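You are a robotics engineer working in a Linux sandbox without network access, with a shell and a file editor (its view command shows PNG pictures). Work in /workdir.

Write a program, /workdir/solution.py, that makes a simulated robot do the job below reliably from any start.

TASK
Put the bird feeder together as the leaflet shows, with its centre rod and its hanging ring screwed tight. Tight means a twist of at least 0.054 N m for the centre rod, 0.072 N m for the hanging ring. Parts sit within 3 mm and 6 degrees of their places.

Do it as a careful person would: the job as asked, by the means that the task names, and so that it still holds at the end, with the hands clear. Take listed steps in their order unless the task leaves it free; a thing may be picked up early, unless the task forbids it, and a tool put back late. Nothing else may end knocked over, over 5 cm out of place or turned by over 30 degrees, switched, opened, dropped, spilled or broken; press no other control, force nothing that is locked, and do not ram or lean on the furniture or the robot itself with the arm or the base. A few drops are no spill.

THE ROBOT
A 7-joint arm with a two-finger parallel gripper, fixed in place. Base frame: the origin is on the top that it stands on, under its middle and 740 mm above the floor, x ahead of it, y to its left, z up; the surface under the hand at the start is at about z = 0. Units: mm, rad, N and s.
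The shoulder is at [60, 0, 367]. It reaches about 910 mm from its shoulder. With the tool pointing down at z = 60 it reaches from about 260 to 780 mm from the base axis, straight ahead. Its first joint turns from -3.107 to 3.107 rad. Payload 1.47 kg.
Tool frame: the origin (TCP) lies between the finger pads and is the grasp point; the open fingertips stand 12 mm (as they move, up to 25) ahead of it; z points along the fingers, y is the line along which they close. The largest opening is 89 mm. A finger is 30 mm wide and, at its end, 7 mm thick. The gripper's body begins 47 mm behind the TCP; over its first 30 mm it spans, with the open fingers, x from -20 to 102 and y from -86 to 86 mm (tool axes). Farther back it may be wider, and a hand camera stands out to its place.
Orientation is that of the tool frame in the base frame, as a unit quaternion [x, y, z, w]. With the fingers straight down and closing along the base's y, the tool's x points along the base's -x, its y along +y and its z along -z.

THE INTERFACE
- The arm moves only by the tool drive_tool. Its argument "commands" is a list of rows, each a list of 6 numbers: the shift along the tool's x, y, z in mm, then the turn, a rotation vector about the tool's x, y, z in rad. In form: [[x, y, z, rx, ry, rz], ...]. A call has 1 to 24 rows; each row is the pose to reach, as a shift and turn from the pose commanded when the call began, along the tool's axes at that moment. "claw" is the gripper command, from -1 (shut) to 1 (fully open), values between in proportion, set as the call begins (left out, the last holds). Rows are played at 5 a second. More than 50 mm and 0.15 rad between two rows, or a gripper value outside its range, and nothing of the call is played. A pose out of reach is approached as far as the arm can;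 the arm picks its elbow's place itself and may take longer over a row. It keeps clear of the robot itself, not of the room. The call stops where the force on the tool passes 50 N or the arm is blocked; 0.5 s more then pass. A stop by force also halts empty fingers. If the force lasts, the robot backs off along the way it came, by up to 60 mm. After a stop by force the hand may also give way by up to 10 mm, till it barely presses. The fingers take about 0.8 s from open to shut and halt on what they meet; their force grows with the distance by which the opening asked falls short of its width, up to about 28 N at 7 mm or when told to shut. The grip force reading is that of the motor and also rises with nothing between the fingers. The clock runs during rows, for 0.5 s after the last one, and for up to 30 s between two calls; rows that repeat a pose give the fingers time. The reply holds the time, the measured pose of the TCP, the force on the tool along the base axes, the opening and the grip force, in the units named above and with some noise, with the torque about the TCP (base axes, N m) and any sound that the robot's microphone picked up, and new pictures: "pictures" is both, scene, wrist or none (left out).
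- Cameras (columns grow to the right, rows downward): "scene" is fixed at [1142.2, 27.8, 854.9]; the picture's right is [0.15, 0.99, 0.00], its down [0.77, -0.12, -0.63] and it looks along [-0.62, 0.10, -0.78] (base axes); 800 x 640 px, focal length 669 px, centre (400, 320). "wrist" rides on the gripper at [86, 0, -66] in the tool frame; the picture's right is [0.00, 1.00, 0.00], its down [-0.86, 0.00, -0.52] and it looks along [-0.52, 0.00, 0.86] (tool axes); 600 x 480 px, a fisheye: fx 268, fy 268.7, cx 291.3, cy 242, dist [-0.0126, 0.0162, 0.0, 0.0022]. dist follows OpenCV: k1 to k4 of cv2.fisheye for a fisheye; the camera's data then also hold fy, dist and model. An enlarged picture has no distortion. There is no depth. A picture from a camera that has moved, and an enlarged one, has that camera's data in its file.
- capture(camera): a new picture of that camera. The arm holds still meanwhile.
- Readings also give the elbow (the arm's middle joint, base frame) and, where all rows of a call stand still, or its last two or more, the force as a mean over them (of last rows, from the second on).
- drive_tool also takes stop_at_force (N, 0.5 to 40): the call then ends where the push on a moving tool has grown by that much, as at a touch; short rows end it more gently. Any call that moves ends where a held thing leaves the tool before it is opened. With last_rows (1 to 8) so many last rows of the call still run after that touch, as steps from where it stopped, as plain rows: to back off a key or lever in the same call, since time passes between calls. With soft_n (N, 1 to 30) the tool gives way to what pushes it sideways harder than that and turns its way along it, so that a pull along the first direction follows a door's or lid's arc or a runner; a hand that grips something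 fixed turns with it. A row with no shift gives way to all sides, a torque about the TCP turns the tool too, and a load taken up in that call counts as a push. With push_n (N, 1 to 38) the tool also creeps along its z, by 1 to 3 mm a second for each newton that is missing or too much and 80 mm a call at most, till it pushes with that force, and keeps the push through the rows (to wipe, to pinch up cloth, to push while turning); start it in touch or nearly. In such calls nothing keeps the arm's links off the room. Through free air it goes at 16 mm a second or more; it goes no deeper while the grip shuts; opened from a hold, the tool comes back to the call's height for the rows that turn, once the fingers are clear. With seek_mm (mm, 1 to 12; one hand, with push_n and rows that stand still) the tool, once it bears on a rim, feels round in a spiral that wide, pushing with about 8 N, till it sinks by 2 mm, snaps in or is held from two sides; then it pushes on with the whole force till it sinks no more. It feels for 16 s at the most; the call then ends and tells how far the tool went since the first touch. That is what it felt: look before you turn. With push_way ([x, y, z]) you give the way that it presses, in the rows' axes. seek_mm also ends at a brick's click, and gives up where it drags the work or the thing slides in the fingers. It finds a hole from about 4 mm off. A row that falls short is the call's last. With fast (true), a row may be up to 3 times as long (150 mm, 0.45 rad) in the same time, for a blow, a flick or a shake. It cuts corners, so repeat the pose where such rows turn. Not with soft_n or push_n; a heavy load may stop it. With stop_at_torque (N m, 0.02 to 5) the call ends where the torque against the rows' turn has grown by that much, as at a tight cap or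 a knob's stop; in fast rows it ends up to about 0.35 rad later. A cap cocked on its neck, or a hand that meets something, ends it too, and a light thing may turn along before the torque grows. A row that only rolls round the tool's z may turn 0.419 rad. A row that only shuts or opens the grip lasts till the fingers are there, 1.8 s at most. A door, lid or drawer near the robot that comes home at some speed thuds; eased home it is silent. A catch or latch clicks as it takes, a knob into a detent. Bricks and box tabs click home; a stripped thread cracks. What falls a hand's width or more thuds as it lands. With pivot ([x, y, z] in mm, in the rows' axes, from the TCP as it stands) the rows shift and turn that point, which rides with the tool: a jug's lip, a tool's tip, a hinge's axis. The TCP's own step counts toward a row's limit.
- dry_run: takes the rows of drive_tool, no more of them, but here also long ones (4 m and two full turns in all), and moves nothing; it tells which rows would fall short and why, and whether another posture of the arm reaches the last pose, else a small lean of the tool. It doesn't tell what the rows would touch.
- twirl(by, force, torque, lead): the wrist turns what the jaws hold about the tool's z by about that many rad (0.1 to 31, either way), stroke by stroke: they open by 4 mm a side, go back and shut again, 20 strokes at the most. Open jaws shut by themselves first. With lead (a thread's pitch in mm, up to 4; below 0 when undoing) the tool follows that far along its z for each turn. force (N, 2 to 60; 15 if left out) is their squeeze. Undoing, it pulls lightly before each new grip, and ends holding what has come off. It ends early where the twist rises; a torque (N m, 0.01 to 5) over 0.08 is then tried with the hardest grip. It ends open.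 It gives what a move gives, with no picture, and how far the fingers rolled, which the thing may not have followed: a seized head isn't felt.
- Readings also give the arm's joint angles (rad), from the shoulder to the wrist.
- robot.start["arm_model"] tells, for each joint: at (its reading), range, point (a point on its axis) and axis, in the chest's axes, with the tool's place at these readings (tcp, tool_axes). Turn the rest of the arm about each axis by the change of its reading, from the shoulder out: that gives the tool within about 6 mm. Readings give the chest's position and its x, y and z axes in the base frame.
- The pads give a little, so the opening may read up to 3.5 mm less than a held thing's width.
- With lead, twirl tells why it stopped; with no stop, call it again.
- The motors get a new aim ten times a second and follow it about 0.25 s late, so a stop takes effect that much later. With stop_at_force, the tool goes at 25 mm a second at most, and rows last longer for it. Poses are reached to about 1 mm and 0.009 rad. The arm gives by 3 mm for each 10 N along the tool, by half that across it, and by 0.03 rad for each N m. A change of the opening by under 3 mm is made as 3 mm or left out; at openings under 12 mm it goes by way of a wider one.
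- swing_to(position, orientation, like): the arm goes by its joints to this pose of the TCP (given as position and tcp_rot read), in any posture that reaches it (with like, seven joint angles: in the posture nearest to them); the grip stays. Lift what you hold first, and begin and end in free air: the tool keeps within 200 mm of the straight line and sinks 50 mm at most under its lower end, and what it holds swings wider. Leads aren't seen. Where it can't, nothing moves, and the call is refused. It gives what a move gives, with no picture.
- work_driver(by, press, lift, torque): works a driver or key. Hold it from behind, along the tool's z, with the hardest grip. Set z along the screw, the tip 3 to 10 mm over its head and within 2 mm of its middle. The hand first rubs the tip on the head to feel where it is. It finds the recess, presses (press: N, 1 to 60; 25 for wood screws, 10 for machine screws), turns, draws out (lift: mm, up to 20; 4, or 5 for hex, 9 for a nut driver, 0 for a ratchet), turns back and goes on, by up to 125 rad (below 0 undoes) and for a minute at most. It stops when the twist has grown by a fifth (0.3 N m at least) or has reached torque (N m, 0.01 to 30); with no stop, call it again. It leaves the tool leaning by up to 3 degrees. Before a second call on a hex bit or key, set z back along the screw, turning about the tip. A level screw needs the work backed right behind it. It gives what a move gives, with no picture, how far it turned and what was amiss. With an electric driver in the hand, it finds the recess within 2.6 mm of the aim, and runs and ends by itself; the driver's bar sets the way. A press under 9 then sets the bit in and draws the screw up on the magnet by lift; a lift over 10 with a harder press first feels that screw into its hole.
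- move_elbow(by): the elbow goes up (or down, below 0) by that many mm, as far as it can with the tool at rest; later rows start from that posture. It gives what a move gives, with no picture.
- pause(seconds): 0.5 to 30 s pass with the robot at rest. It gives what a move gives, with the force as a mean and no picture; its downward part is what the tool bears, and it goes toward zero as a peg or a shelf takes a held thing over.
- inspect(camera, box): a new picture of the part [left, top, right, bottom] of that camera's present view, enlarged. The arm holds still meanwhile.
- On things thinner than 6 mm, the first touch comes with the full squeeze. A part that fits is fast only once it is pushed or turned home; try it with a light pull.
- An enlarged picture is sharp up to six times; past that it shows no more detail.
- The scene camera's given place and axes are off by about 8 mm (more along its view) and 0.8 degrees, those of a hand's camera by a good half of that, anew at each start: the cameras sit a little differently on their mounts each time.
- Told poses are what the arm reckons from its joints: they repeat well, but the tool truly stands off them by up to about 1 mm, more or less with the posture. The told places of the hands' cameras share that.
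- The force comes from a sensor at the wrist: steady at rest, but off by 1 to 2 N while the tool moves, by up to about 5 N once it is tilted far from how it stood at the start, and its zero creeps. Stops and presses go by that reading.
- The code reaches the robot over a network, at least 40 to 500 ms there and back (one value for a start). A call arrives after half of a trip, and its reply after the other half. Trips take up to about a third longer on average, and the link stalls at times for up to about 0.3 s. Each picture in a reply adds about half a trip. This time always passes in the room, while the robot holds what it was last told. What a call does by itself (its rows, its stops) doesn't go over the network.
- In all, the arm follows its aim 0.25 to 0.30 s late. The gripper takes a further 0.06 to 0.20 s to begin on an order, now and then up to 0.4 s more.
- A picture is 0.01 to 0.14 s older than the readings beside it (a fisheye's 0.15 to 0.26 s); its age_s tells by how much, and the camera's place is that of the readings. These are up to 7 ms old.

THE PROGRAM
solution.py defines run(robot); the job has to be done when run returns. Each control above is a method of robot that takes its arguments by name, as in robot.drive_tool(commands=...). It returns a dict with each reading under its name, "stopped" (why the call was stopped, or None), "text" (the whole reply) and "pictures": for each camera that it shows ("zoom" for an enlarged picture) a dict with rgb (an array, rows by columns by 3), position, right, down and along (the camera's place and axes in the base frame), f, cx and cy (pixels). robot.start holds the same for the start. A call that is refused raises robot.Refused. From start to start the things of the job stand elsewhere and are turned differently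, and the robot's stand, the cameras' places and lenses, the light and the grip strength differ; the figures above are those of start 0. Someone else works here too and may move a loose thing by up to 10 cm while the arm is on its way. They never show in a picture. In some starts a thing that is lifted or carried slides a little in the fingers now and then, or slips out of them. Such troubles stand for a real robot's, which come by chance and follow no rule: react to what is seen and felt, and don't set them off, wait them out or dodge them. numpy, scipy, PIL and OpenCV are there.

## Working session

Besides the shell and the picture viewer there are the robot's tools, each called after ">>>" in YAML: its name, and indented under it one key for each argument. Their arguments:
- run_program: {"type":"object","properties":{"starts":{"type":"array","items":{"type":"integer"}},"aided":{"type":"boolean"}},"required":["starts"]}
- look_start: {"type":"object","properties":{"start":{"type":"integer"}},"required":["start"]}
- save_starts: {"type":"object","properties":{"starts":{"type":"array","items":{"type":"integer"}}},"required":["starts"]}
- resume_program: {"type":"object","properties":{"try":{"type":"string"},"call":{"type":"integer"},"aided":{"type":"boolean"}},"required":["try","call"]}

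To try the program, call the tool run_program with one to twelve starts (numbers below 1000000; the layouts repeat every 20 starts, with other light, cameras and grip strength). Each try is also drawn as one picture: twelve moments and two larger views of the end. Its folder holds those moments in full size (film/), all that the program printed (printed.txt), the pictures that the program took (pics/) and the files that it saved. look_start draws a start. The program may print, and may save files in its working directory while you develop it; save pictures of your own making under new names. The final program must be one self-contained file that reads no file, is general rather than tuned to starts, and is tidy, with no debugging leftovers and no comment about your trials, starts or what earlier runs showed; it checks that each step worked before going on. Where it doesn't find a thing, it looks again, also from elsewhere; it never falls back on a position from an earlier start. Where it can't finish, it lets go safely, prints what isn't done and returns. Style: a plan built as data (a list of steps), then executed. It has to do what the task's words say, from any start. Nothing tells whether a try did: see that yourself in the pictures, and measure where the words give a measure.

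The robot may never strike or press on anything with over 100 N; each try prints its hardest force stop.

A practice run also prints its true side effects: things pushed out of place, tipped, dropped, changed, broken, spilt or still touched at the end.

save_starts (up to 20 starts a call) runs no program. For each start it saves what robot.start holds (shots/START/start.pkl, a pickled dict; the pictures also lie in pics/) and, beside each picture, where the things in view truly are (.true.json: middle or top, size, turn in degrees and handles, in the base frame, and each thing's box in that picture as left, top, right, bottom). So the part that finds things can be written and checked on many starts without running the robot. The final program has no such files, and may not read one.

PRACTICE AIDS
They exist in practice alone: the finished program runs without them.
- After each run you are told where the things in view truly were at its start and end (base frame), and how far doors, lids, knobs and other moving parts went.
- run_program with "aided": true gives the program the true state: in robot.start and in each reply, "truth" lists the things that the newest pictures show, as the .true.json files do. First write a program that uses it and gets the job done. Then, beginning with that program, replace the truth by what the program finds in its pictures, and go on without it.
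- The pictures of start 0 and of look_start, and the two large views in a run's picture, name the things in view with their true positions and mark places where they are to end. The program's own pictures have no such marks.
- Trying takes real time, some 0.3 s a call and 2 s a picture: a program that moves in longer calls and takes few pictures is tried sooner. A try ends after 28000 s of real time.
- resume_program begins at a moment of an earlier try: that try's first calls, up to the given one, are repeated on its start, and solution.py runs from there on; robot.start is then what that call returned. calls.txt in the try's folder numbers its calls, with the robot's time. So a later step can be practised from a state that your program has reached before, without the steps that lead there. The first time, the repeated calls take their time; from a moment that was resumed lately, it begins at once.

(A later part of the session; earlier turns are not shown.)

```bash
cd /workdir; cat src/e_sight.py
```

```text
# ---------------------------------------------------------------- finding the things

# Around where to look for the trays and the leaflet, as seen from the feeder base.
BESIDE_BASE = {"rack": (220, -90, 0), "tray": (-260, -20, 0)}
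BEHIND_BASE = list(itertools.product((-70, 0, 70), (165, 235), [0]))

# How far a fit may be expected to shift and turn a thing.
ROUGH = (8, 8, 8, 0.012, 0.012, 0.03)
FLAT = (3, 3, 0.2, 0.001, 0.001, 0.03)
SLIGHT = (1.5, 1.5, 0.5, 0.001, 0.001, 0.012)
ON_ITS_FOOT = (2, 2, 0.1, 0.04, 0.002, 0.04)
SEATED = (0.6, 0.6, 0.6, 0.008, 0.008, 0.015)
IN_PADS = (1.5, 1.5, 0.3, 0.02, 0.02, 0.02)
ON_PADS = (1.5, 1.5, 0.3, 0.002, 0.002, 0.02)

# Shares of a part's outline that the pictures bear out: it is worth a closer look, it counts as seen, a search ends.
LIKELY, SHOWN, SURE = 0.5, 0.6, 0.68

# A search that finds nothing for sure is made anew from other sides, and over another radius.
SEARCHES = (((1.0, -1.0), 180), ((0.3, -1.7), 250), ((1.7, -0.3), 210))


def kind_of(name):
    return name.split()[0]


def later_seats(step):
    """The seats of the parts of the same kind that come later; a part may stand in one of them for a new grip."""
    return [later.seat for later in PLAN[PLAN.index(step) + 1:] if kind_of(later.name) == kind_of(step.name)]


def leaflet_in(view, base, rack):
    """The leaflet, which faces about the same way as the rack. Much of it may lie outside the picture."""
    frame = pose(base.pose[:3, 3], rack.pose[:3, :3])
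    fits = [search(Body(SHAPES["leaflet"], frame @ pose(place)), [view], 45, 0.2, finest=2) for place in BEHIND_BASE]
    fits = [refine(fit, [view], ROUGH, windows=(7, 5, 4, 3, 2)) for fit in fits]
    return max(fits, key=lambda fit: support(fit, [view], within=2))


def recognise(view):
    """The base, the trays and the leaflet where one picture shows them, or None."""
    def shown(body):
        return support(body, [view], within=2)

    bases = [search(Body(SHAPES["base"], pose(spot)), [view], 60, np.pi / 4, finest=2) for spot in green_spots(view)]
    for base in sorted(bases, key=shown, reverse=True):
        guesses = [{name: search(Body(SHAPES[name], base.pose @ spin(side) @ pose(place)), [view], 90, 0.25, finest=3)
                    for name, place in BESIDE_BASE.items()} for side in QUARTERS]
        found = max(guesses, key=lambda guess: sum(map(shown, guess.values())))
        leaflet = leaflet_in(view, base, found["rack"])
        dbg("recognise", "%.2f" % shown(base), xyz(base.pose), ["%.2f" % shown(body) for body in (*found.values(), leaflet)])
        if min(shown(base), shown(leaflet), np.mean([shown(body) for body in found.values()])) > 0.5:
            return dict(found, base=base, leaflet=leaflet)
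    return None


def guesses(kind, body, views):
    """Poses to try for a part that was seen at one: the same, end for end, on its side, at rest close by, and turned."""
    length = body.lengthwise
    yield from (body, turned(body, body.centre, np.pi * unit(np.cross(length, UP))))
    if body.shape.clear:
        yield turned(body, body.centre, np.pi / 2 * body.pose[:3, 1])
    for tilt in KINDS[kind].tilts[::-1]:
        yield from hunt(kind, views, body.centre * (1, 1, 0) + 3 * UP, 40, rad(tilt))[:2]
    for twist in (np.pi * UP, 0.5 * length, -0.5 * length, np.pi * length, 0.2 * UP, -0.2 * UP):
        yield turned(body, body.centre, twist)


class Sight:
    """Looks for the things and keeps their places up to date. feeder names the parts that are in place."""

    def __init__(self, arm, space):
        self.arm, self.space, self.things = arm, space, space.things
        self.feeder, self.mistaken, self.fruitless = ["base"], [], 0

    def viewpoint(self, point, distance, side, pitch, earlier):
        """A free tool pose from which the hand camera faces a point, apart from earlier views."""
        joints, eye, ahead = self.arm.joints, self.arm.mount[:3, 3], self.arm.mount[:3, 2]
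        options = itertools.product(np.arange(-2.0, 2.01, 0.25), (-0.3, 0, 0.25, 0.5, 0.75, 1.0), (1.0, 1.3, 1.7))
        screens = [self.things[name] for name in ("leaflet", "stand")]
        for turned, tilt, scale in sorted(options, key=lambda o: abs(o[0] - side) + 1.5 * abs(o[1] - pitch) + 2 * o[2]):
            axes = pointing_down(joints.bearing(point) + turned, tilt)
            tool = pose(point - axes @ (eye + scale * distance * ahead), axes)
            if any(unit(point - view.eye) @ axes @ ahead > np.cos(0.42) for view in earlier):
                continue
            angles = joints.solve(tool)
            if (angles is not None and joints.strain(angles) < 0.25
                    and not any(body.hides(point[None], carry(tool, eye))[0] for body in screens)
                    and self.space.free(tool, angles, WIDEST, 25)):
                return tool
        raise Trouble("no viewpoint is in reach")

    def views(self, points, distance, margin, sides, pitch, slack=0.0):
        """Pictures of some points from several sides, which agree with each other to about slack."""
        views, middle = [], (points.min(0) + points.max(0)) / 2
        for side in sides if self.arm.angles[6] * sides[0] < 0 else sides[::-1]:
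            self.space.travel(self.viewpoint(middle, distance, side, pitch, views))
            if self.arm.held:
                self.arm.rest()
            else:
                self.arm.fingers(WIDEST)
            views.append(self.arm.look(points, margin))
            views[-1].slack = slack
        return views

    def views_afar(self, points, margin, sides=(1.0, -1.0)):
        """Two pictures of a wide area."""
        return self.views(points, 370, margin, sides, 0.25, slack=0.8)

    def covers(self, *names):
        """All that may hide the named things."""
        return self.space.others(*names) + ([self.arm.load] if self.arm.held else [])

    def shows(self, name, body, views):
        """How well the pictures bear out a part's outline and colour, from 0 to 1."""
        colour = colouring(body, views, kind_of(name))[0]
        return support(body, views, self.covers(name)) * min(0.4 + 2 * colour, 1)

    # The first look round

    def sketch(self):
        """Places the base, the trays and the leaflet roughly. As the room isn't known yet, the hand only rises for this."""
        arm = self.arm
        for height in (420, 490):
            arm.line(raised(arm.tool, max(height - arm.tool[2, 3], 0)), rest=2)
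            scene = View(arm.robot.capture(camera="scene")["pictures"]["scene"], covers=[arm.hand])
            found = recognise(scene) or recognise(arm.view(arm.robot.capture(camera="wrist")["pictures"]["wrist"]))
            if found:
                self.things.update(found, room=Body(SHAPES["room"], found["rack"].pose))
                for kind, holders in HOLDERS.items():
                    for number, holder in enumerate(holders, 1):
                        self.things[f"{kind} {number}"] = Body(SHAPES[kind], found["rack"].pose @ holder)
                return scene
        raise Trouble("the feeder base and the trays were not found")

    def calibrate(self):
        """Finds how the hand camera really sits, from pictures of the base all around.

        The base's x is taken away from the robot, so that the panes that are hardest to reach come first.
        """
        base, mount, views, apparent = self.things["base"], self.arm.mount, [], []
        way = -1 if self.arm.angles[6] > 0 else 1
        for side, pitch, reach in ((1.9, 0, 60), (0.7, 0.5, 20), (-0.5, 0, 20), (-1.9, 0, 20)):
            views += self.views(base.vertices, 230, reach, [way * side], pitch)
            base = at_best_range(search(base, views[-1:], reach, 0.08), views[-1], 18)
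            base = refine(base, views[-1:], (5, 5, 5, 0.01, 0.01, 0.03), windows=(2, 1.5, 1, 1))
            dbg("base view %.2f" % support(base, views[-1:]), xyz(base.pose))
            if support(base, views[-1:]) < 0.5:
                raise Trouble("the feeder base is not where it was seen")
            apparent.append(base.pose)
            base = Body(base.shape, level(base.pose))

        def unpack(numbers):
            return mount @ nudge(numbers[:6], (6,) * 3 + (0.01,) * 3), base.pose @ nudge(numbers[6:], (9, 9, 0.15, 0, 0, 0.03))

        def placed(numbers):
            camera, place = unpack(numbers)
            return [view.pose @ inv(view.tool @ camera) @ place for view in views]

        numbers = fit_outlines([(base.shape, view, ()) for view in views], placed, 12, (1.0, 1.5, 1.0, 1.0, 0.8, 0.8), apparent)
        dbg("calibrated", np.array([support(Body(base.shape, at), [view], within=0.9) for at, view in zip(placed(numbers), views)]), xyz(unpack(numbers)[1]))
        if min(support(Body(base.shape, at), [view], within=0.9) for at, view in zip(placed(numbers), views)) < 0.6:
            raise Trouble("the pictures of the feeder base do not agree")
        self.arm.mount, place = unpack(numbers)
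        table = sample(views[1].colours(), views[1].project(base.centre + 108 * around(UP, 60)))
        self.arm.tint = np.median(table, 0) * (1, 1, 0)
        shift = (place - self.things["base"].pose)[:3, 3] * (1, 1, 0)
        for body in self.space.others("base", *FIXED):
            body.pose = shifted(body.pose, shift)
        outward = self.arm.joints.bearing(place[:3, 3])
        self.things["base"].pose = level(place) @ spin(min(QUARTERS, key=lambda side: abs(wrap(heading(place) + side - outward))))

    def survey(self):
        """Finds the base, the trays, the leaflet and the parts."""
        scene = self.sketch()
        self.calibrate()
        for tray in ("rack", "tray"):
            views = self.relocate(tray, 60)
            names = [step.name for step in PLAN[::-1] if (kind_of(step.name) in HOLDERS) == (tray == "rack")]
            lost = [name for name in names if name not in self.things or self.near(name, self.things[name].pose, views)[0] < SHOWN]
            dbg("survey", tray, xyz(self.things[tray].pose), "lost", lost)
            for name in lost:
                self.things.pop(name, None)
            for name in lost:
                shown, body = self.spot(name, views, self.things[tray].centre, 230)
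                if shown > LIKELY:
                    self.things[name] = body
        measured = [self.things["base"], *self.space.others("base", "leaflet", *FIXED)]
        register(scene, Body(Group(measured), measured[0].pose), 60)
        leaflet = leaflet_in(scene, self.things["base"], self.things["rack"])
        self.things["leaflet"] = search(Body(leaflet.shape, level(leaflet.pose)), [scene], 20, 0.05, finest=2)
        self.arm.scene = scene

    # The base and the trays

    def members(self, guide):
        return self.feeder if guide == "base" else [guide]

    def whole(self, guide):
        """The feeder as far as it is built, or a tray, as one body."""
        return Body(Group([self.things[name] for name in self.members(guide)]), self.things[guide].pose)

    def follow(self, guide, views):
        """The pose in which the feeder or a tray appears in pictures, or None if it is not about where it was."""
        body, covers = self.whole(guide), self.covers(*self.members(guide))
        if len(borne_out(body, views, covers)) < 30:
            return body.pose
        seen, shown = refit(body, views, SLIGHT, covers, 6, 0.05)
        dbg("follow", guide, "%.2f" % shown, (xyz(seen.pose) - xyz(body.pose))[:4])
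        if shown < 0.42:
            return None
        self.space.move(guide, seen.pose)
        return seen.pose

    def relocate(self, guide, reach=110.0):
        """Looks for the feeder or a tray from two sides, and once more over a wider area if in doubt; returns the pictures."""
        for reach, enough in ((reach, SHOWN), (130, LIKELY)):
            body = self.whole(guide)
            views = self.views_afar(body.vertices, reach)
            fits = [refine(search(body, views, part, part / 300), views, FLAT) for part in (reach / 2, reach)]
            shown, seen = max(((support(fit, views, within=1.2), fit) for fit in fits), key=score)
            dbg("relocate", guide, "%.2f" % shown, xyz(seen.pose), [round(support(fit, views, within=1.2), 2) for fit in fits])
            if shown > enough:
                self.space.move(guide, seen.pose)
                return views
        raise Trouble(f"the {guide} was not found")

    # The parts

    def near(self, name, place, views):
        """How well a part shows very near a pose, upright or leaning in a holder; and the part as it is seen there."""
        body, covers, wobble = Body(SHAPES[kind_of(name)], place), self.covers(name), KINDS[kind_of(name)].wobble
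        fits = []
        for angle in {0, wobble, -wobble}:
            seen = refine(turned(body, carry(place, 9 * UP), angle * place[:3, 0]), views, SEATED, covers)
            fits.append((support(seen, views, covers) - 0.1 * (angle != 0), seen))
        return max(fits, key=score)

    def above(self, name, place, views, reach):
        """The same for a part that may not have sunk all the way down to the pose."""
        lifted = best_of([Body(SHAPES[kind_of(name)], place)], views, self.covers(name), np.outer(np.arange(2, reach), UP), 1.0)
        down, up = (self.near(name, at, views) for at in (place, lifted.pose))
        dbg("above", name, "%.2f" % down[0], (down[1].pose - place)[:3, 3], "%.2f" % up[0], (up[1].pose - place)[2, 3].round(1))
        return up if up[0] > down[0] + 0.12 else down

    def fit_loose(self, name, body, views, reach):
        """A loose part as the pictures show it: standing on the floor under it, or else leaning."""
        covers, length = self.covers(name), KINDS[kind_of(name)].length
        if length and lean(body.pose) > np.pi / 2:
            body = Body(body.shape, body.pose @ upended(length))
        leaning = lean_into_place(body, views, covers, reach)
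        fits = [(self.shows(name, leaning, views) - 0.08, leaning)] if lean(leaning.pose) > 0.06 else []
        for start in (body, leaning):
            if lean(start.pose) < 0.3:
                standing = Body(body.shape, level(start.pose, self.space.floor_at(start.centre)))
                standing = refine(search(standing, views, reach, 0.25, covers), views, FLAT, covers)
                standing.pose = level(standing.pose, self.space.floor_at(standing.centre))
                fits.append((self.shows(name, standing, views), standing))
        return max(fits, key=score)[1]

    def doubt(self, shown, body):
        """A sighting counts for less where one like it has proved false."""
        return shown - 0.15 * sum(other.shape is body.shape and alike(body, other) for other in self.mistaken), body

    def at_rest(self, name, body, views):
        """A loose part as a sighting, which counts for less if the part could not rest so."""
        dbg("  loose %.2f" % self.shows(name, body, views), xyz(body.pose), self.space.steady(name, body))
        return self.doubt(self.shows(name, body, views) * (1 if self.space.steady(name, body) else 0.6), body)

    def spot(self, name, views, middle, reach, best=(0, None)):
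        """The best sighting of a part whose place isn't known: in a holder, standing, lying, in the rack or on the roof."""
        kind, rack, bare = kind_of(name), self.things["rack"], [view.without(self.covers(name)) for view in views]
        for holder in (rack.pose @ holder for holder in HOLDERS.get(kind, ())):
            if self.space.vacant(kind, holder, name):
                shown, body = self.near(name, holder, views)
                best = max(best, self.doubt(shown + 0.12, body), key=score)
        for tilt in KINDS[kind].tilts:
            if best[0] < (0.62 if tilt and kind not in HOLDERS else 0.8):
                for body in hunt(kind, bare, middle * (1, 1, 0) + 3 * UP, reach, rad(tilt)):
                    if best[0] < 0.8:
                        best = max(best, self.at_rest(name, self.fit_loose(name, body, bare, 9), bare), key=score)
        if SHAPES[kind].clear and best[0] < 0.8 and norm(rack.centre - middle) < reach:
            for body in hunt_in_row(kind, bare, rack.pose):
                body = refine(body, views, ON_ITS_FOOT, self.covers(name), pose(body.pose[:3, 3], rack.pose[:3, :3]), (3, 2, 1.1, 0.7))
                best = max(best, self.at_rest(name, body, bare), key=score)
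        if "roof" in self.feeder and norm(self.things["roof"].centre - middle) < reach:
            for tilt, height in itertools.product(rad(KINDS[kind].tilts), (7, 16)):
                for body in hunt(kind, views, carry(self.things["roof"].pose, height * UP), 68, tilt):
                    if best[0] < 0.8:
                        best = max(best, self.at_rest(name, lean_into_place(body, views, self.covers(name), 9), views), key=score)
        dbg("spot", name, "%.2f" % best[0], best[1] and xyz(best[1].pose))
        return best

    def find(self, step, place):
        """Looks for a part around a place, then all over the work: in a seat, in a holder or loose."""
        name, best, (sides, radius) = step.name, (0, None), SEARCHES[self.fruitless % len(SEARCHES)]
        middles = sorted((self.things[guide].centre for guide in GUIDES), key=lambda middle: norm(middle - place))
        for middle in (place, *middles):
            middle = middle * (1, 1, 0) + 20 * UP
            views = self.views_afar(middle + radius * around(UP, 8), 20, sides)
            for guide in GUIDES:
                if norm(self.things[guide].centre - middle) < 220 and self.follow(guide, views) is None:
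                    self.relocate(guide)
            base = self.things["base"].pose
            seats = [step.seat @ spin(angle) for angle in (np.arange(0, np.pi, 0.2) if name == "ring" else [0])]
            seats += [seat for seat in later_seats(step) if self.space.vacant(kind_of(name), base @ seat, name)]
            finds = [self.above(name, base @ seat, views, step.mouth - seat[2, 3]) for seat in seats]
            best = max([best, *(self.doubt(*find) for find in finds if find[0] > SHOWN)], key=score)
            best = self.spot(name, views, middle, radius + 30, best)
            if best[0] > SURE:
                break
        self.fruitless += best[0] < SURE
        if best[0] < LIKELY:
            self.mistaken.clear()
            raise Trouble("the part was not found")
        self.things[name] = best[1]

    def keep(self, name, shown, body, complaint):
        """Notes a part's place if it shows well enough there, and else forgets it."""
        if shown < SHOWN:
            raise Trouble(complaint, self.forget(name))
        self.things[name] = body

    def forget(self, name):
        """Gives up a part's place as false; returns where that was."""
        self.mistaken.append(self.things.pop(name))
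        return self.mistaken[-1].centre

    def study(self, name):
        """Measures a part that lies or leans, from three sides and close by.

        A pose in which it could not rest counts less, and one that a known part has doesn't count.
        """
        body, best, covers = self.things[name], (0, None), self.covers(name)
        views = self.views(body.vertices, 220, 25, (1.5, 0.0, -1.5), 0.1, slack=0.6)
        for count, guess in enumerate(guesses(kind_of(name), body, views)):
            seen = by_its_ends(self.fit_loose(name, guess, views, 8), views, covers)
            if all(norm(seen.centre - other.centre) > 8 for other in covers if other.shape is seen.shape):
                shown = support(seen, views, covers, least=120) - 0.15 * (not self.space.steady(name, seen))
                best = max(best, (shown, seen), key=score)
            dbg("study", name, "%.2f" % support(seen, views, covers), xyz(seen.pose), seen.centre, self.space.steady(name, seen))
            if count and best[0] > 0.86:
                break
        self.keep(name, *best, "the part is not where it was seen")
        self.space.unsink(self.things[name])

    def confirm(self, name):
        """Measures a part from where the hand hovers over it. A standing pane shows edge on: what bears it tells more."""
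        body, guide = self.things[name], self.space.bearer(self.things[name].centre)
        if guide and body.shape.clear and lean(body.pose) < 0.2:
            return self.check(name, guide, inv(self.things[guide].pose) @ body.pose, 3)
        views = [self.arm.look(body.vertices, 14)]
        seen, shown = refit(body, views, FLAT, self.covers(name), 5, 0.06)
        dbg("confirm", name, "%.2f" % shown, (xyz(seen.pose) - xyz(body.pose))[:4])
        self.keep(name, shown, seen, "the part is not where it was seen")

    def check(self, name, guide, seat, reach):
        """Looks whether a part stands at a pose in the guide's frame, or above it."""
        views = [self.arm.look(self.things[name].vertices, 20), self.arm.look(self.whole(guide).vertices, 10)]
        frame = self.follow(guide, views)
        if frame is None:
            views = self.relocate(guide)
            frame = self.things[guide].pose
        shown, seen = self.above(name, frame @ seat, views, reach)
        seen.pose = self.things[guide].pose @ inv(frame) @ seen.pose
        self.keep(name, shown, seen, "the part does not show in its place")

    def side_view(self, guide, frame):
        """The fixed camera's view of the part in the fingers, set right by the feeder or the tray under it."""
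        points = self.arm.load.vertices
        under = guide and Body(self.whole(guide).shape, frame)
        if under:
            points = np.r_[points, under.vertices[norm((under.vertices - points.mean(0))[:, :2], axis=1) < 110]]
        view = self.arm.watch(points, 15)
        if under:
            register(view, under, 6, self.covers(*self.members(guide)))
            dbg("side view %.2f" % support(under, [view], self.covers(*self.members(guide))), carry(inv(view.pose), under.centre) - carry(inv(self.arm.scene.pose), under.centre), 1000 * turn_of(inv(view.pose) @ self.arm.scene.pose))
        view.slack = 0.7 if under else 2.0
        return view

    def measure_load(self, views, grip, doubted=False):
        """Measures how the part sits in the fingers, where it may have slid or rolled; tells whether it shows there.

        The arm may hide it from the fixed camera, whose picture comes last; then the hand camera's has to do.
        """
        load, covers = self.arm.load, self.space.others()
        freedom = ON_PADS if load.shape.flat else IN_PADS
        pads = pose(carry(load.pose, grip.point), self.arm.tool[:3, :3] @ turn((np.pi / 2, 0, 0)))
        for reach, swing in ((8, 0.2), (25, 1.2)):
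            rivals = [search(load, views, reach, swing, covers, pads, 0.7), load]
            for k, axis in itertools.product((0, 1), np.eye(3)):
                pivot, axis = carry(rivals[k].pose, grip.point), rivals[k].pose[:3, :3] @ axis
                if abs(axis @ pads[:3, 2]) < 0.3 and not load.shape.flat:
                    rolls = [turned(rivals[k], pivot, angle * axis) for angle in grid(swing, 0.025)]
                    rivals[k] = best_of(rolls, views, covers, np.zeros((1, 3)), 1.0)
            slides = np.r_[np.outer(either(4, 8, 12), UP), np.outer(either(2.5, 5, 8), unit(np.cross(pads[:3, 2], UP)))]
            rivals += [Body(load.shape, shifted(load.pose, slide)) for slide in slides]
            seen, shown = best_fit(load, rivals, views, freedom, covers, pads, 4 if doubted else 12)
            if shown > 0.7:
                break
        dbg("load %.2f" % shown, (inv(pads) @ seen.pose @ inv(load.pose) @ pads)[:3, 3], np.degrees(turn_of(inv(pads) @ seen.pose @ inv(load.pose) @ pads)), ["%.2f/%d" % (support(seen, [view], covers), len(borne_out(seen, [view], covers))) for view in views])
        if shown > 0.5:
            self.arm.hold(load.shape, seen.pose)
        elif len(views) > 1 and support(seen, views[:1], covers) > 0.7:
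            return self.measure_load(views[:1], grip, doubted)
        return shown > 0.5

    def review(self):
        """Looks at the finished feeder from three sides; names the parts that do not show in their places."""
        views = self.views(self.whole("base").vertices, 330, 15, (1.7, 0.0, -1.7), 0.5)
        if self.follow("base", views) is None:
            return list(self.feeder)
        hits = {name: borne_out(self.things[name], views, self.covers(name), 1.5) for name in self.feeder}
        dbg("review", {name: (len(hit), round(hit.mean(), 2) if len(hit) else 0) for name, hit in hits.items()})
        return [name for name, hit in hits.items() if len(hit) > 30 and hit.mean() < 0.3]
```

```bash
cd /workdir; cat src/f_planner.py; sed -n 215,358p src/b_shapes.py; cat dev/tools.py
```

```text
# ---------------------------------------------------------------- choosing grips and places

HOVER = 62.0
WRIST_LIMIT, FOREARM_LIMIT = 2.6, 2.3


@dataclass(eq=False)
class Place:
    """Where a part is let go: a pose in the frame of its guide, if any, entered from a height above it.

    It may stop short of that by play. drop tells how far it is meant to slide on down by itself.
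    """
    guide: str
    seat: np.ndarray
    entry: float
    play: float = PLAY
    final: bool = False
    drop: float = 0.0

    def short(self, drop):
        return Place(self.guide, raised(self.seat, drop), max(self.entry - drop, 0), drop=drop)


@dataclass
class Move:
    """A way to move a part: its grip, its pose at the start, and its pose at the place in the guide's frame."""
    grip: Grip
    start: np.ndarray
    place: Place = None
    seat: np.ndarray = None


class Planner:
    """Chooses grips that are in reach and clear of everything, both where a part is and where it goes."""

    def __init__(self, space):
        self.space, self.joints, self.things = space, space.joints, space.things
        self.failed = []

    def frame(self, place):
        return self.things[place.guide].pose if place.guide else np.eye(4)

    def effort(self, name, part, grip, lift):
        """The cost of having the hand on a part at a pose, of shifting it by lift, and of leaving it."""
        tool, wide = part @ grip.tool, grip.opening
        if tool[2, 2] > -0.45 or abs(self.joints.wrist_turn(tool)) > WRIST_LIMIT:
            return np.inf
        checks = [(tool, wide, 0.7), (shifted(tool, lift), grip.width, 3), (backed(tool, HOVER), wide, 5), (tool, grip.width, 0.7)]
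        checks += [(shifted(tool, length * unit(lift)), grip.width, 2) for length in np.arange(12, norm(lift), 20)]
        checks += [(backed(tool, d), wide, 2) for d in (15, 35)]
        if not all(self.space.clear(Body(hand_shape(round(opening)), at), margin, [name]) for at, opening, margin in checks):
            return np.inf
        postures = [self.joints.solve(at) for at, _, _ in checks[:3]]
        if any(angles is None or abs(angles[4]) > FOREARM_LIMIT for angles in postures) or np.ptp(postures, axis=0).max() > 0.9:
            return np.inf
        if not all(self.space.links_clear(angles, 5) for angles in postures):
            return np.inf
        hand = Body(hand_shape(round(wide)), tool)
        room = min(gap_between(hand, other, 6) for other in self.space.others(name, *GUIDES))
        distrust = sum(distance(tool, other) < 20 for other in self.failed)
        return 3 * max(map(self.joints.strain, postures)) + 0.15 * (6 - room) + 2 * distrust

    def at_ease(self, name, part, grip):
        """Whether the hand can follow a part to a pose; through a straight wrist, the arm would swing round."""
        return self.effort(name, part, grip, UP) < 4 and abs(self.joints.solve(part @ grip.tool)[5]) > 0.16

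    def cheapest(self, name, part, grip, lift):
        """The best of the turns that leave the part the same: its cost, and the part's pose so turned."""
        options = [part @ symmetry for symmetry in KINDS[kind_of(name)].symmetries]
        costs = [0.1 * self.joints.wrist_turn(option @ grip.tool) ** 2 for option in options]
        best = np.inf, part
        for k in np.argsort(costs):
            if costs[k] < best[0] - 0.05:
                best = min(best, (costs[k] + self.effort(name, options[k], grip, lift), options[k]), key=score)
        return best

    def lift(self, name):
        """The shift that frees a part from what it stands in: upward, or outward from the feeder or the robot's stand."""
        body, base = self.things[name], self.things["base"]
        way = body.pose[:3, 2] if lean(body.pose) < KINDS[kind_of(name)].wobble + 0.03 else UP
        if self.space.bearer(body.centre) is None and gap_between(body, base, 15) < 15:
            way = UP + 0.35 * unit((body.centre - base.centre) * (1, 1, 0))
        if gap_between(Body(body.shape, raised(body.pose, 50)), self.things["stand"], 8) < 8:
            way = unit(body.centre * (1, 1, 0)) + 0.3 * UP
        lifts = [length * way for length in range(15, 190, 10)]
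        return next((lift for lift in lifts if self.space.clear(Body(body.shape, shifted(body.pose, lift)), 7, [name])), lifts[1])

    def spots(self, name, tilt, yaws):
        """Free places where a part can rest at a tilt, those with room around them and easy to reach first.

        The table is taken to end with the trays, the leaflet and the robot.
        """
        corners = np.vstack([(0, 0, 0), *(self.things[guide].vertices for guide in ("rack", "tray", "leaflet"))])
        sides = ConvexHull(corners[:, :2]).equations
        points = carry(self.things["base"].pose, plane_grid((450, 450), 18).reshape(-1, 3))
        points = points[(points[:, :2] @ sides[:, :2].T + sides[:, 2]).max(1) < -30]
        room = np.min([body.distance(points + 7 * UP) for body in self.space.others(name, "tray")], 0)
        costs = abs(norm((points - self.joints.points[0])[:, :2], axis=1) - 450) + 3 * np.maximum(75 - room, 0)
        spots = []
        for point in points[room > 25][np.argsort(costs[room > 25])]:
            for yaw in yaws:
                body = resting(kind_of(name), tilt, yaw, point + self.space.floor_at(point) * UP)
                if (not any(other == yaw and apart(body.pose, spot.seat) < 60 for other, spot in spots)
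                        and self.space.clear(Body(body.shape, raised(body.pose, 7)), 6.5, [name])
                        and self.space.clear(Body(body.shape, raised(body.pose, 11)), 14, [name, "rack", "tray"])):
                    spots.append((yaw, Place(None, body.pose, 2)))
        return [spot for _, spot in spots]

    def places(self, step, tier):
        """Where a part may go: first its seat, then places to stand it for a new grip, then places to lay it."""
        name, kind = step.name, kind_of(step.name)
        entry, tilts = step.mouth - step.seat[2, 3], rad(KINDS[kind].tilts)
        if tier == 0:
            return [Place("base", raised(step.seat, step.thread), entry - step.thread, step.play, final=True)]
        if tier == 2:
            spots = [spot for tilt in tilts[1:] for spot in self.spots(name, tilt, np.arange(8) * np.pi / 4)]
            return spots + [spot.short(5) for spot in spots]
        if kind not in HOLDERS:
            spots = self.spots(name, 0, np.arange(0, KINDS[kind].turns[1], np.pi / 4))
            return spots + [spot.short(drop) for drop in (18, 44) for spot in spots]
        holders = [Place("rack", holder, HOLDER_DEPTH[kind]) for holder in HOLDERS[kind]]
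        holders += [Place("base", seat, entry, step.play) for seat in later_seats(step)]
        holders = [place for place in holders if self.space.vacant(kind, self.frame(place) @ place.seat, name)]
        return [place.short(8) for place in self.places(step, 0) + holders] if kind == "perch" else holders

    def choose(self, step, in_hand=None, direct=True):
        """The first move of the shortest chain that takes a part to its seat, or None.

        in_hand is the grip if the part is held already. Unless direct, the seat is not the first stop.
        """
        name, grips = step.name, sorted(KINDS[kind_of(step.name)].grips, key=lambda grip: grip.cost)
        places, lift = functools.cache(functools.partial(self.places, step)), None if in_hand else self.lift(name)

        @functools.cache
        def hold(place, grip, taking=True):
            if place:
                part = raised(self.frame(place) @ place.seat, -taking * place.drop)
                return self.cheapest(name, part, grip, (place.entry + taking * place.drop + 20) * UP)
            return (0, None) if in_hand else self.cheapest(name, self.things[name].pose, grip, lift)

        def link(origin, place, usable):
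            best = np.inf, None
            for grip in usable:
                if grip.cost < best[0] and grip.cost + hold(origin, grip)[0] < best[0]:
                    (taking, start), (leaving, seat) = hold(origin, grip), hold(place, grip, False)
                    if grip.cost + taking + leaving < best[0]:
                        best = grip.cost + taking + leaving, Move(grip, start, place, inv(self.frame(place)) @ seat)
            return best[1]

        def onward(origin, tiers, usable):
            for tier in tiers:
                for place in places(tier):
                    move = link(origin, place, usable)
                    if move and (tier == 0 or onward(place, range(tier), grips)):
                        return move
            return None

        return onward(None, range(0 if direct else 1, 3), [in_hand] if in_hand else grips)

    def fetch(self, name):
        """A move with no place of its own: it just takes a part out of a tight spot. None if no pinch fits."""
        body, lift, best = self.things[name], self.lift(name), (np.inf, None)
        for grip in sorted(PINCHES.get(kind_of(name), ()), key=lambda grip: grip.cost):
            if grip.cost + 0.5 < best[0]:
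                cost, start = self.cheapest(name, body.pose, grip, lift)
                if grip.cost + cost < best[0] and self.comes_out(name, shifted(start, lift), grip):
                    best = grip.cost + cost, Move(grip, start)
        return best[1]

    def comes_out(self, name, part, grip):
        """Whether a pinch touches a part nowhere else, and the hand can draw it back from a pose into free air."""
        hand, shape, tool = hand_shape(round(grip.width + 1.5)), SHAPES[kind_of(name)], part @ grip.tool
        ways = [(backed(tool, length), margin) for length, margin in ((20, 0), (40, 1), (HOVER, 4))]
        return gap_between(Body(hand, tool), Body(shape, part), 0) >= 0 and all(
            self.space.clear(body, margin, [name]) for at, margin in ways for body in (Body(hand, at), Body(shape, at @ inv(grip.tool))))
    """The tool's pose and the point between the pads, in the part's frame; and the part's width there."""
    tool: np.ndarray
    point: tuple
    width: float
    cost: float = 0.0

    @property
    def opening(self):
        return min(self.width + 10, WIDEST)


def grips(point, width, yaws=(0,), pitches=(0,), rolls=(0,), pad=(0, 6), aside=0.0, cost=0.0):
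    """Grips that put a point of the part on a point of the pads; angles in degrees.

    pad tells how far that point lies toward the pads' low corner, and behind their tips.
    aside moves the grip toward the side that the hand leans to.
    """
    made = []
    for yaw, pitch, roll in itertools.product(yaws, pitches, rolls):
        axes = pointing_down(*rad([yaw, pitch, roll]))
        place = np.array(point) - axes @ (-pad[0] * np.sign(pitch), 0, fingertip(width) - pad[1])
        tool = pose(place - aside * unit(axes[:, 2] * (1, 1, 0)), axes)
        made.append(Grip(tool, point, width, cost + (abs(pitch) + abs(roll)) / 30 + 0.1 * (pitch < 0)))
    return made


def either(*angles):
    return [sign * angle for angle in angles for sign in (1, -1)]


def pinches(points, width, yaws=(0,), rolls=(0,)):
    """Grips from all sides, some with a mere corner of the pads: enough to fetch a part out of a tight spot."""
    return [replace(grip, cost=abs(pad[0]) / 8 + 4 / pad[1]) for pad in itertools.product((0, *either(5, 10)), (5, 2))
            for point in points for grip in grips(point, width, yaws, range(-175, 180, 10), rolls, pad)]


@dataclass
class Kind:
    """How a kind of part is handled: the turns that leave it the same, its tilts at rest, its grips.

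    The first grip of a part that is screwed lies along its axis. A part that is the same
    upside down has its length given. On a soft part the fingers close only a little under its width.
    In a loose holder, a part can lean to either side by wobble.
    """
    turns: list
    tilts: tuple
    grips: list
    length: float = 0.0
    soft: bool = False
    wobble: float = 0.0

    def symmetries(self):
        ends = [np.eye(4), upended(self.length)] if self.length else [np.eye(4)]
        return [end @ spin(angle) for end in ends for angle in self.turns]


ANY_TURN = list(np.arange(24) * np.pi / 12)
LEANING = either(15, 25, 33, 40, 48)
KINDS = {
    "rod": Kind(ANY_TURN, (0, 90), [
        *grips((0, 0, 135), 10, pad=(0, 12)),
        *grips((0, 0, 132), 10, pitches=LEANING, pad=(0, 11)),
        *grips((0, 0, 105), 10, pitches=either(45, 60), pad=(-11, 4)),
        *grips((0, 0, 80), 10, pitches=either(90), pad=(0, 3.5))]),
    "cone": Kind(ANY_TURN, (0, 119), [
        *grips((0, 0, 28), 19, pitches=(0, *either(15, 28, 38, 44, 52, 58)), pad=(7.5, 4)),
        *grips((0, 0, 1.5), 54, pitches=(-60, *either(90, 119)), pad=(0, 6), cost=2)]),
    "post": Kind(QUARTERS, (0, 90), [
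        *grips((0, 0, 90), 15.8, pad=(0, 10)),
        *grips((0, 0, 88), 15.8, pitches=LEANING, pad=(6, 8)),
        *grips((0, 0, 72), 15.8, pitches=either(40, 50, 60), pad=(-11, 6)),
        *grips((0, 0, 50), 15.8, pitches=either(90), pad=(0, 5)),
        *grips((0, 0, 62), 15.8, pitches=either(90), pad=(0, 2), cost=1)], length=100),
    "pane": Kind([0, np.pi], (0, 90), [
        *grips((0, 0, 72), 3, pitches=either(33, 40, 48), pad=(4, 7)),
        *grips((0, 0, 73), 3, pitches=either(20, 26, 33), pad=(4, 7), aside=10, cost=0.5),
        *grips((0, 0, 74), 3, pitches=either(15), pad=(4, 6), aside=14, cost=1.2),
        *grips((0, 0, 58), 71, yaws=(90,), pitches=either(45, 55), pad=(-13.7, 1.8)),
        *grips((0, 0, 40), 71, yaws=(90,), pitches=either(90), pad=(0, 0.6)),
        *grips((0, 0, 40), 71, yaws=(90,), pitches=either(65, 77), pad=(-12.5, 0.75), cost=1),
        *grips((0, 0, 40), 80, rolls=either(90), pitches=(0, *either(15, 25, 35)), pad=(12.5, 0.75), cost=0.5),
        *grips((0, 0, 76), 3, pitches=(0, *either(20, 33)), pad=(10, 3), cost=5)], length=80, wobble=0.089),
    "perch": Kind([0, np.pi], (0, 85), [
        *grips((0, 0, 36), 12, pitches=(0, *either(15, 30)), rolls=(0, *either(14, 20, 26)), pad=(6, 8)),
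        *grips((PIN, 0, 21.5), 6, yaws=either(90), pitches=either(45), pad=(-12.2, 3.3)),
        *grips((0, 0, 36), 12, rolls=either(75, 85, 95, 105), pad=(0, 4.5)),
        *grips((PIN, 0, 13), 6, yaws=either(90), pitches=either(85, 95, 105), pad=(0, 2.5), cost=0.5)]),
    "frame": Kind(QUARTERS, (0,), grips((0, 0, 18), 21.4, yaws=range(0, 90, 15), pitches=(0, *LEANING), pad=(10.5, 4.2))),
    "roof": Kind(ANY_TURN, (0,), grips((0, 0, 31), 25.6, pitches=(0, *LEANING), pad=(8, 5))),
    "washer": Kind(ANY_TURN, (0,), [
        *grips((0, 0, 5), 30.9, pitches=(0, *LEANING), pad=(9.5, 2.6)),
        *grips((0, 0, 3.5), 30.9, pitches=either(50, 58), pad=(0, 3), cost=4)], length=7, soft=True),
    "ring": Kind([0, np.pi], (0, 108), [
        *grips((0, 0, 30), 5.6, pad=(0, 11)),
        *grips((0, 0, 31), 5.6, pitches=LEANING, pad=(4, 8)),
        *grips((0, 0, 8), 23.8, yaws=either(0, 15), pitches=(0, *LEANING), pad=(10, 4), cost=1),
        *grips((0, 0, 28), 31.8, yaws=(90,), pitches=(0, *LEANING), pad=(4, 6), cost=1),
        *grips((0, 0, 7), 23.8, yaws=(73, 90, 107), pitches=either(60), pad=(-10, 4)),
        *grips((0, 0, 6), 23.8, yaws=(73, 90, 107), pitches=either(90, 108, 125), pad=(-6, 6))]),
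}

PINCHES = {
    "rod": pinches(np.outer((20, 50, 80, 110), UP), 10),
    "cone": pinches([(0, 0, 28)], 19) + pinches([(0, 0, 1.5)], 54),
    "post": pinches(np.outer((10, 30, 50), UP), 15.8),
    "pane": pinches([(0, 0, 76), *corners((-31, 0, 40), (31, 0, 76))[[0, 1, 4, 5]]], 3) + pinches(np.outer((10, 40), UP), 71, either(90)),
    "perch": pinches([(x, 0, 36) for x in (0, *either(17, 38))], 12) + pinches([(x, 0, 10) for x in either(PIN)], 6),
    "washer": pinches([(0, 0, 6.2)], 30.9) + pinches([(12, 0, 3.5)], 7, rolls=[90]),
    "ring": pinches([(0, 0, 6.5)], 23.8, range(0, 180, 15)) + pinches([(0, 0, 28)], 31.8, [90])
    + pinches((0, 0, 28) + 13.1 * around((0, 1, 0), 8), 5.6),
}


@dataclass(eq=False)
class Step:
    """A part goes to its seat in the base's frame, down through a mouth at that height.

    From as high as play over its seat, it slides home by itself. The last mm of the way,
    as many as thread says, are screwed; twist is the least that counts as tight.
    """
    name: str
    seat: np.ndarray
    mouth: float
    play: float = PLAY
    thread: float = 0.0
    twist: float = 0.0


def on_each_side(kind, seat, mouth, play):
    return [Step(f"{kind} {k}", spin(QUARTERS[side]) @ seat, mouth, play) for k, side in enumerate((0, 2, 1, 3), 1)]


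PLAN = [
    Step("rod 1", pose((0, 0, ROD_FOOT)), STUD_TOP, thread=4, twist=0.054),
    Step("cone", pose((0, 0, BASE_FLOOR)), ROD_TOP, play=14),
    *on_each_side("post", pose((SOCKET, SOCKET, BASE_FLOOR)), SOCKET_TOP, play=6),
    *on_each_side("pane", pose((0, SOCKET, SOCKET_TOP)), BASE_FLOOR + 100, play=6.5),
    *on_each_side("perch", pose((0, LEDGE, 8)), LEDGE_TOP, play=5),
    Step("frame", pose((0, 0, 101)), ROD_TOP, play=3),
    Step("roof", pose((0, 0, 116)), ROD_TOP, play=8),
    Step("washer", pose((0, 0, 156)), ROD_TOP, play=5),
    Step("ring", pose((0, 0, 163)), ROD_TOP, thread=7, twist=0.072),
]
import sys,pickle,glob,json; sys.path.insert(0,'/workdir/dev')
import numpy as np
np.set_printoptions(precision=2,suppress=True,linewidth=200)
for f in sorted(glob.glob('/workdir/src/*.py')): exec(compile(open(f).read(),f,'exec'),globals())
from mont import mont
M0=np.array([[0,1,0],[-.8557,0,-.5175],[-.5175,0,.8557]]).T; m0=np.array([86,0,-66.])
def overlay(view,bodies,covers=(),crop=True,size=600,pad=15,gamma=1):
    U=[view.project(visible_edges(b,view,covers,3)[0]) for b in bodies]; A=np.vstack(U)
    lo,hi=np.zeros(2,int),view.size
    if crop and len(A): lo=np.maximum(A.min(0)-pad,0).astype(int); hi=np.minimum(A.max(0)+pad,view.size).astype(int)
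    im=view.rgb[lo[1]:hi[1],lo[0]:hi[0]]; k=size/max(im.shape[:2]); im=cv2.resize(im,None,fx=k,fy=k,interpolation=cv2.INTER_CUBIC)
    if gamma!=1: im=(255*(im/255.)**gamma).astype(np.uint8)
    for j,V in enumerate(U):
        for u in (V-lo+.5)*k-.5: cv2.circle(im,tuple((u*16).astype(int).tolist()),11,[(255,0,255),(0,255,255),(255,255,0)][j%3],-1,16,4)
    return im
def oldview(l,cal=pickle.load(open('/workdir/dev/cal0.pkl','rb'))):
    if l['camera']=='scene': return View(l['pic'])
    T=told_pose(l['pic'])[:3,:3]@M0.T
    return View(l['pic'],pose(l['pic']['position']-T@m0-[1.2,-1.2,0],T),pose(m0+cal[3:],turn(cal[:3])@M0))
def start(s): return pickle.load(open(f'/workdir/shots/{s}/start.pkl','rb'))
def truth(s): return json.load(open(f'/workdir/shots/{s}/pics/000_scene.true.json'))['things']
def show(ims,cols=3,size=None): mont(ims,min(cols,len(ims)),'/workdir/pics/m.png',size)
def xyz(T): return np.r_[T[:3,3],np.degrees(heading(T)),np.degrees(lean(T))]
def load(run):
    import os
    d=f'/workdir/runs/{run}/'; L=pickle.load(open(d+'log.pkl','rb')) if os.path.exists(d+'log.pkl') else {}
    if 'views' not in L:
        L['views']=[]
        with open(d+'log.stream','rb') as f:
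            while f.peek(1): L['views'].append(pickle.load(f))
        L.setdefault('things',L['views'][-1]['things'])
    return L
def logview(l,mount=None):
    v=View(l['pic'],l['tool'],l['mount'] if mount is None else mount,[Body(hand_shape(round(l['opening']),False),l['tool'])] if l['tool'] is not None else [],l.get('tint',(-.08,.08,0)))
    if l['tool'] is None and l.get('scene') is not None: v.pose=l['scene']; v.covers=[Body(hand_shape(round(l['opening'])),l['at'])]
    return v
def bodies(l): return {n:Body(SHAPES[n.split()[0]],p) for n,p in l['things'].items()}
class FakeRobot:
    def __init__(s,n): s.start=start(n)
def fake(n,things=None,mount=None,tool=None):
    arm=Arm(FakeRobot(n)); sp=Space(arm)
    if things: sp.things.update({k:Body(SHAPES[k.split()[0]],p.copy()) for k,p in things.items()})
    if mount is not None: arm.mount=mount
    if tool is not None: arm.tool=tool; arm.angles=arm.joints.solve(tool)
    return arm,sp
def dbg(*a): print(*a)
```

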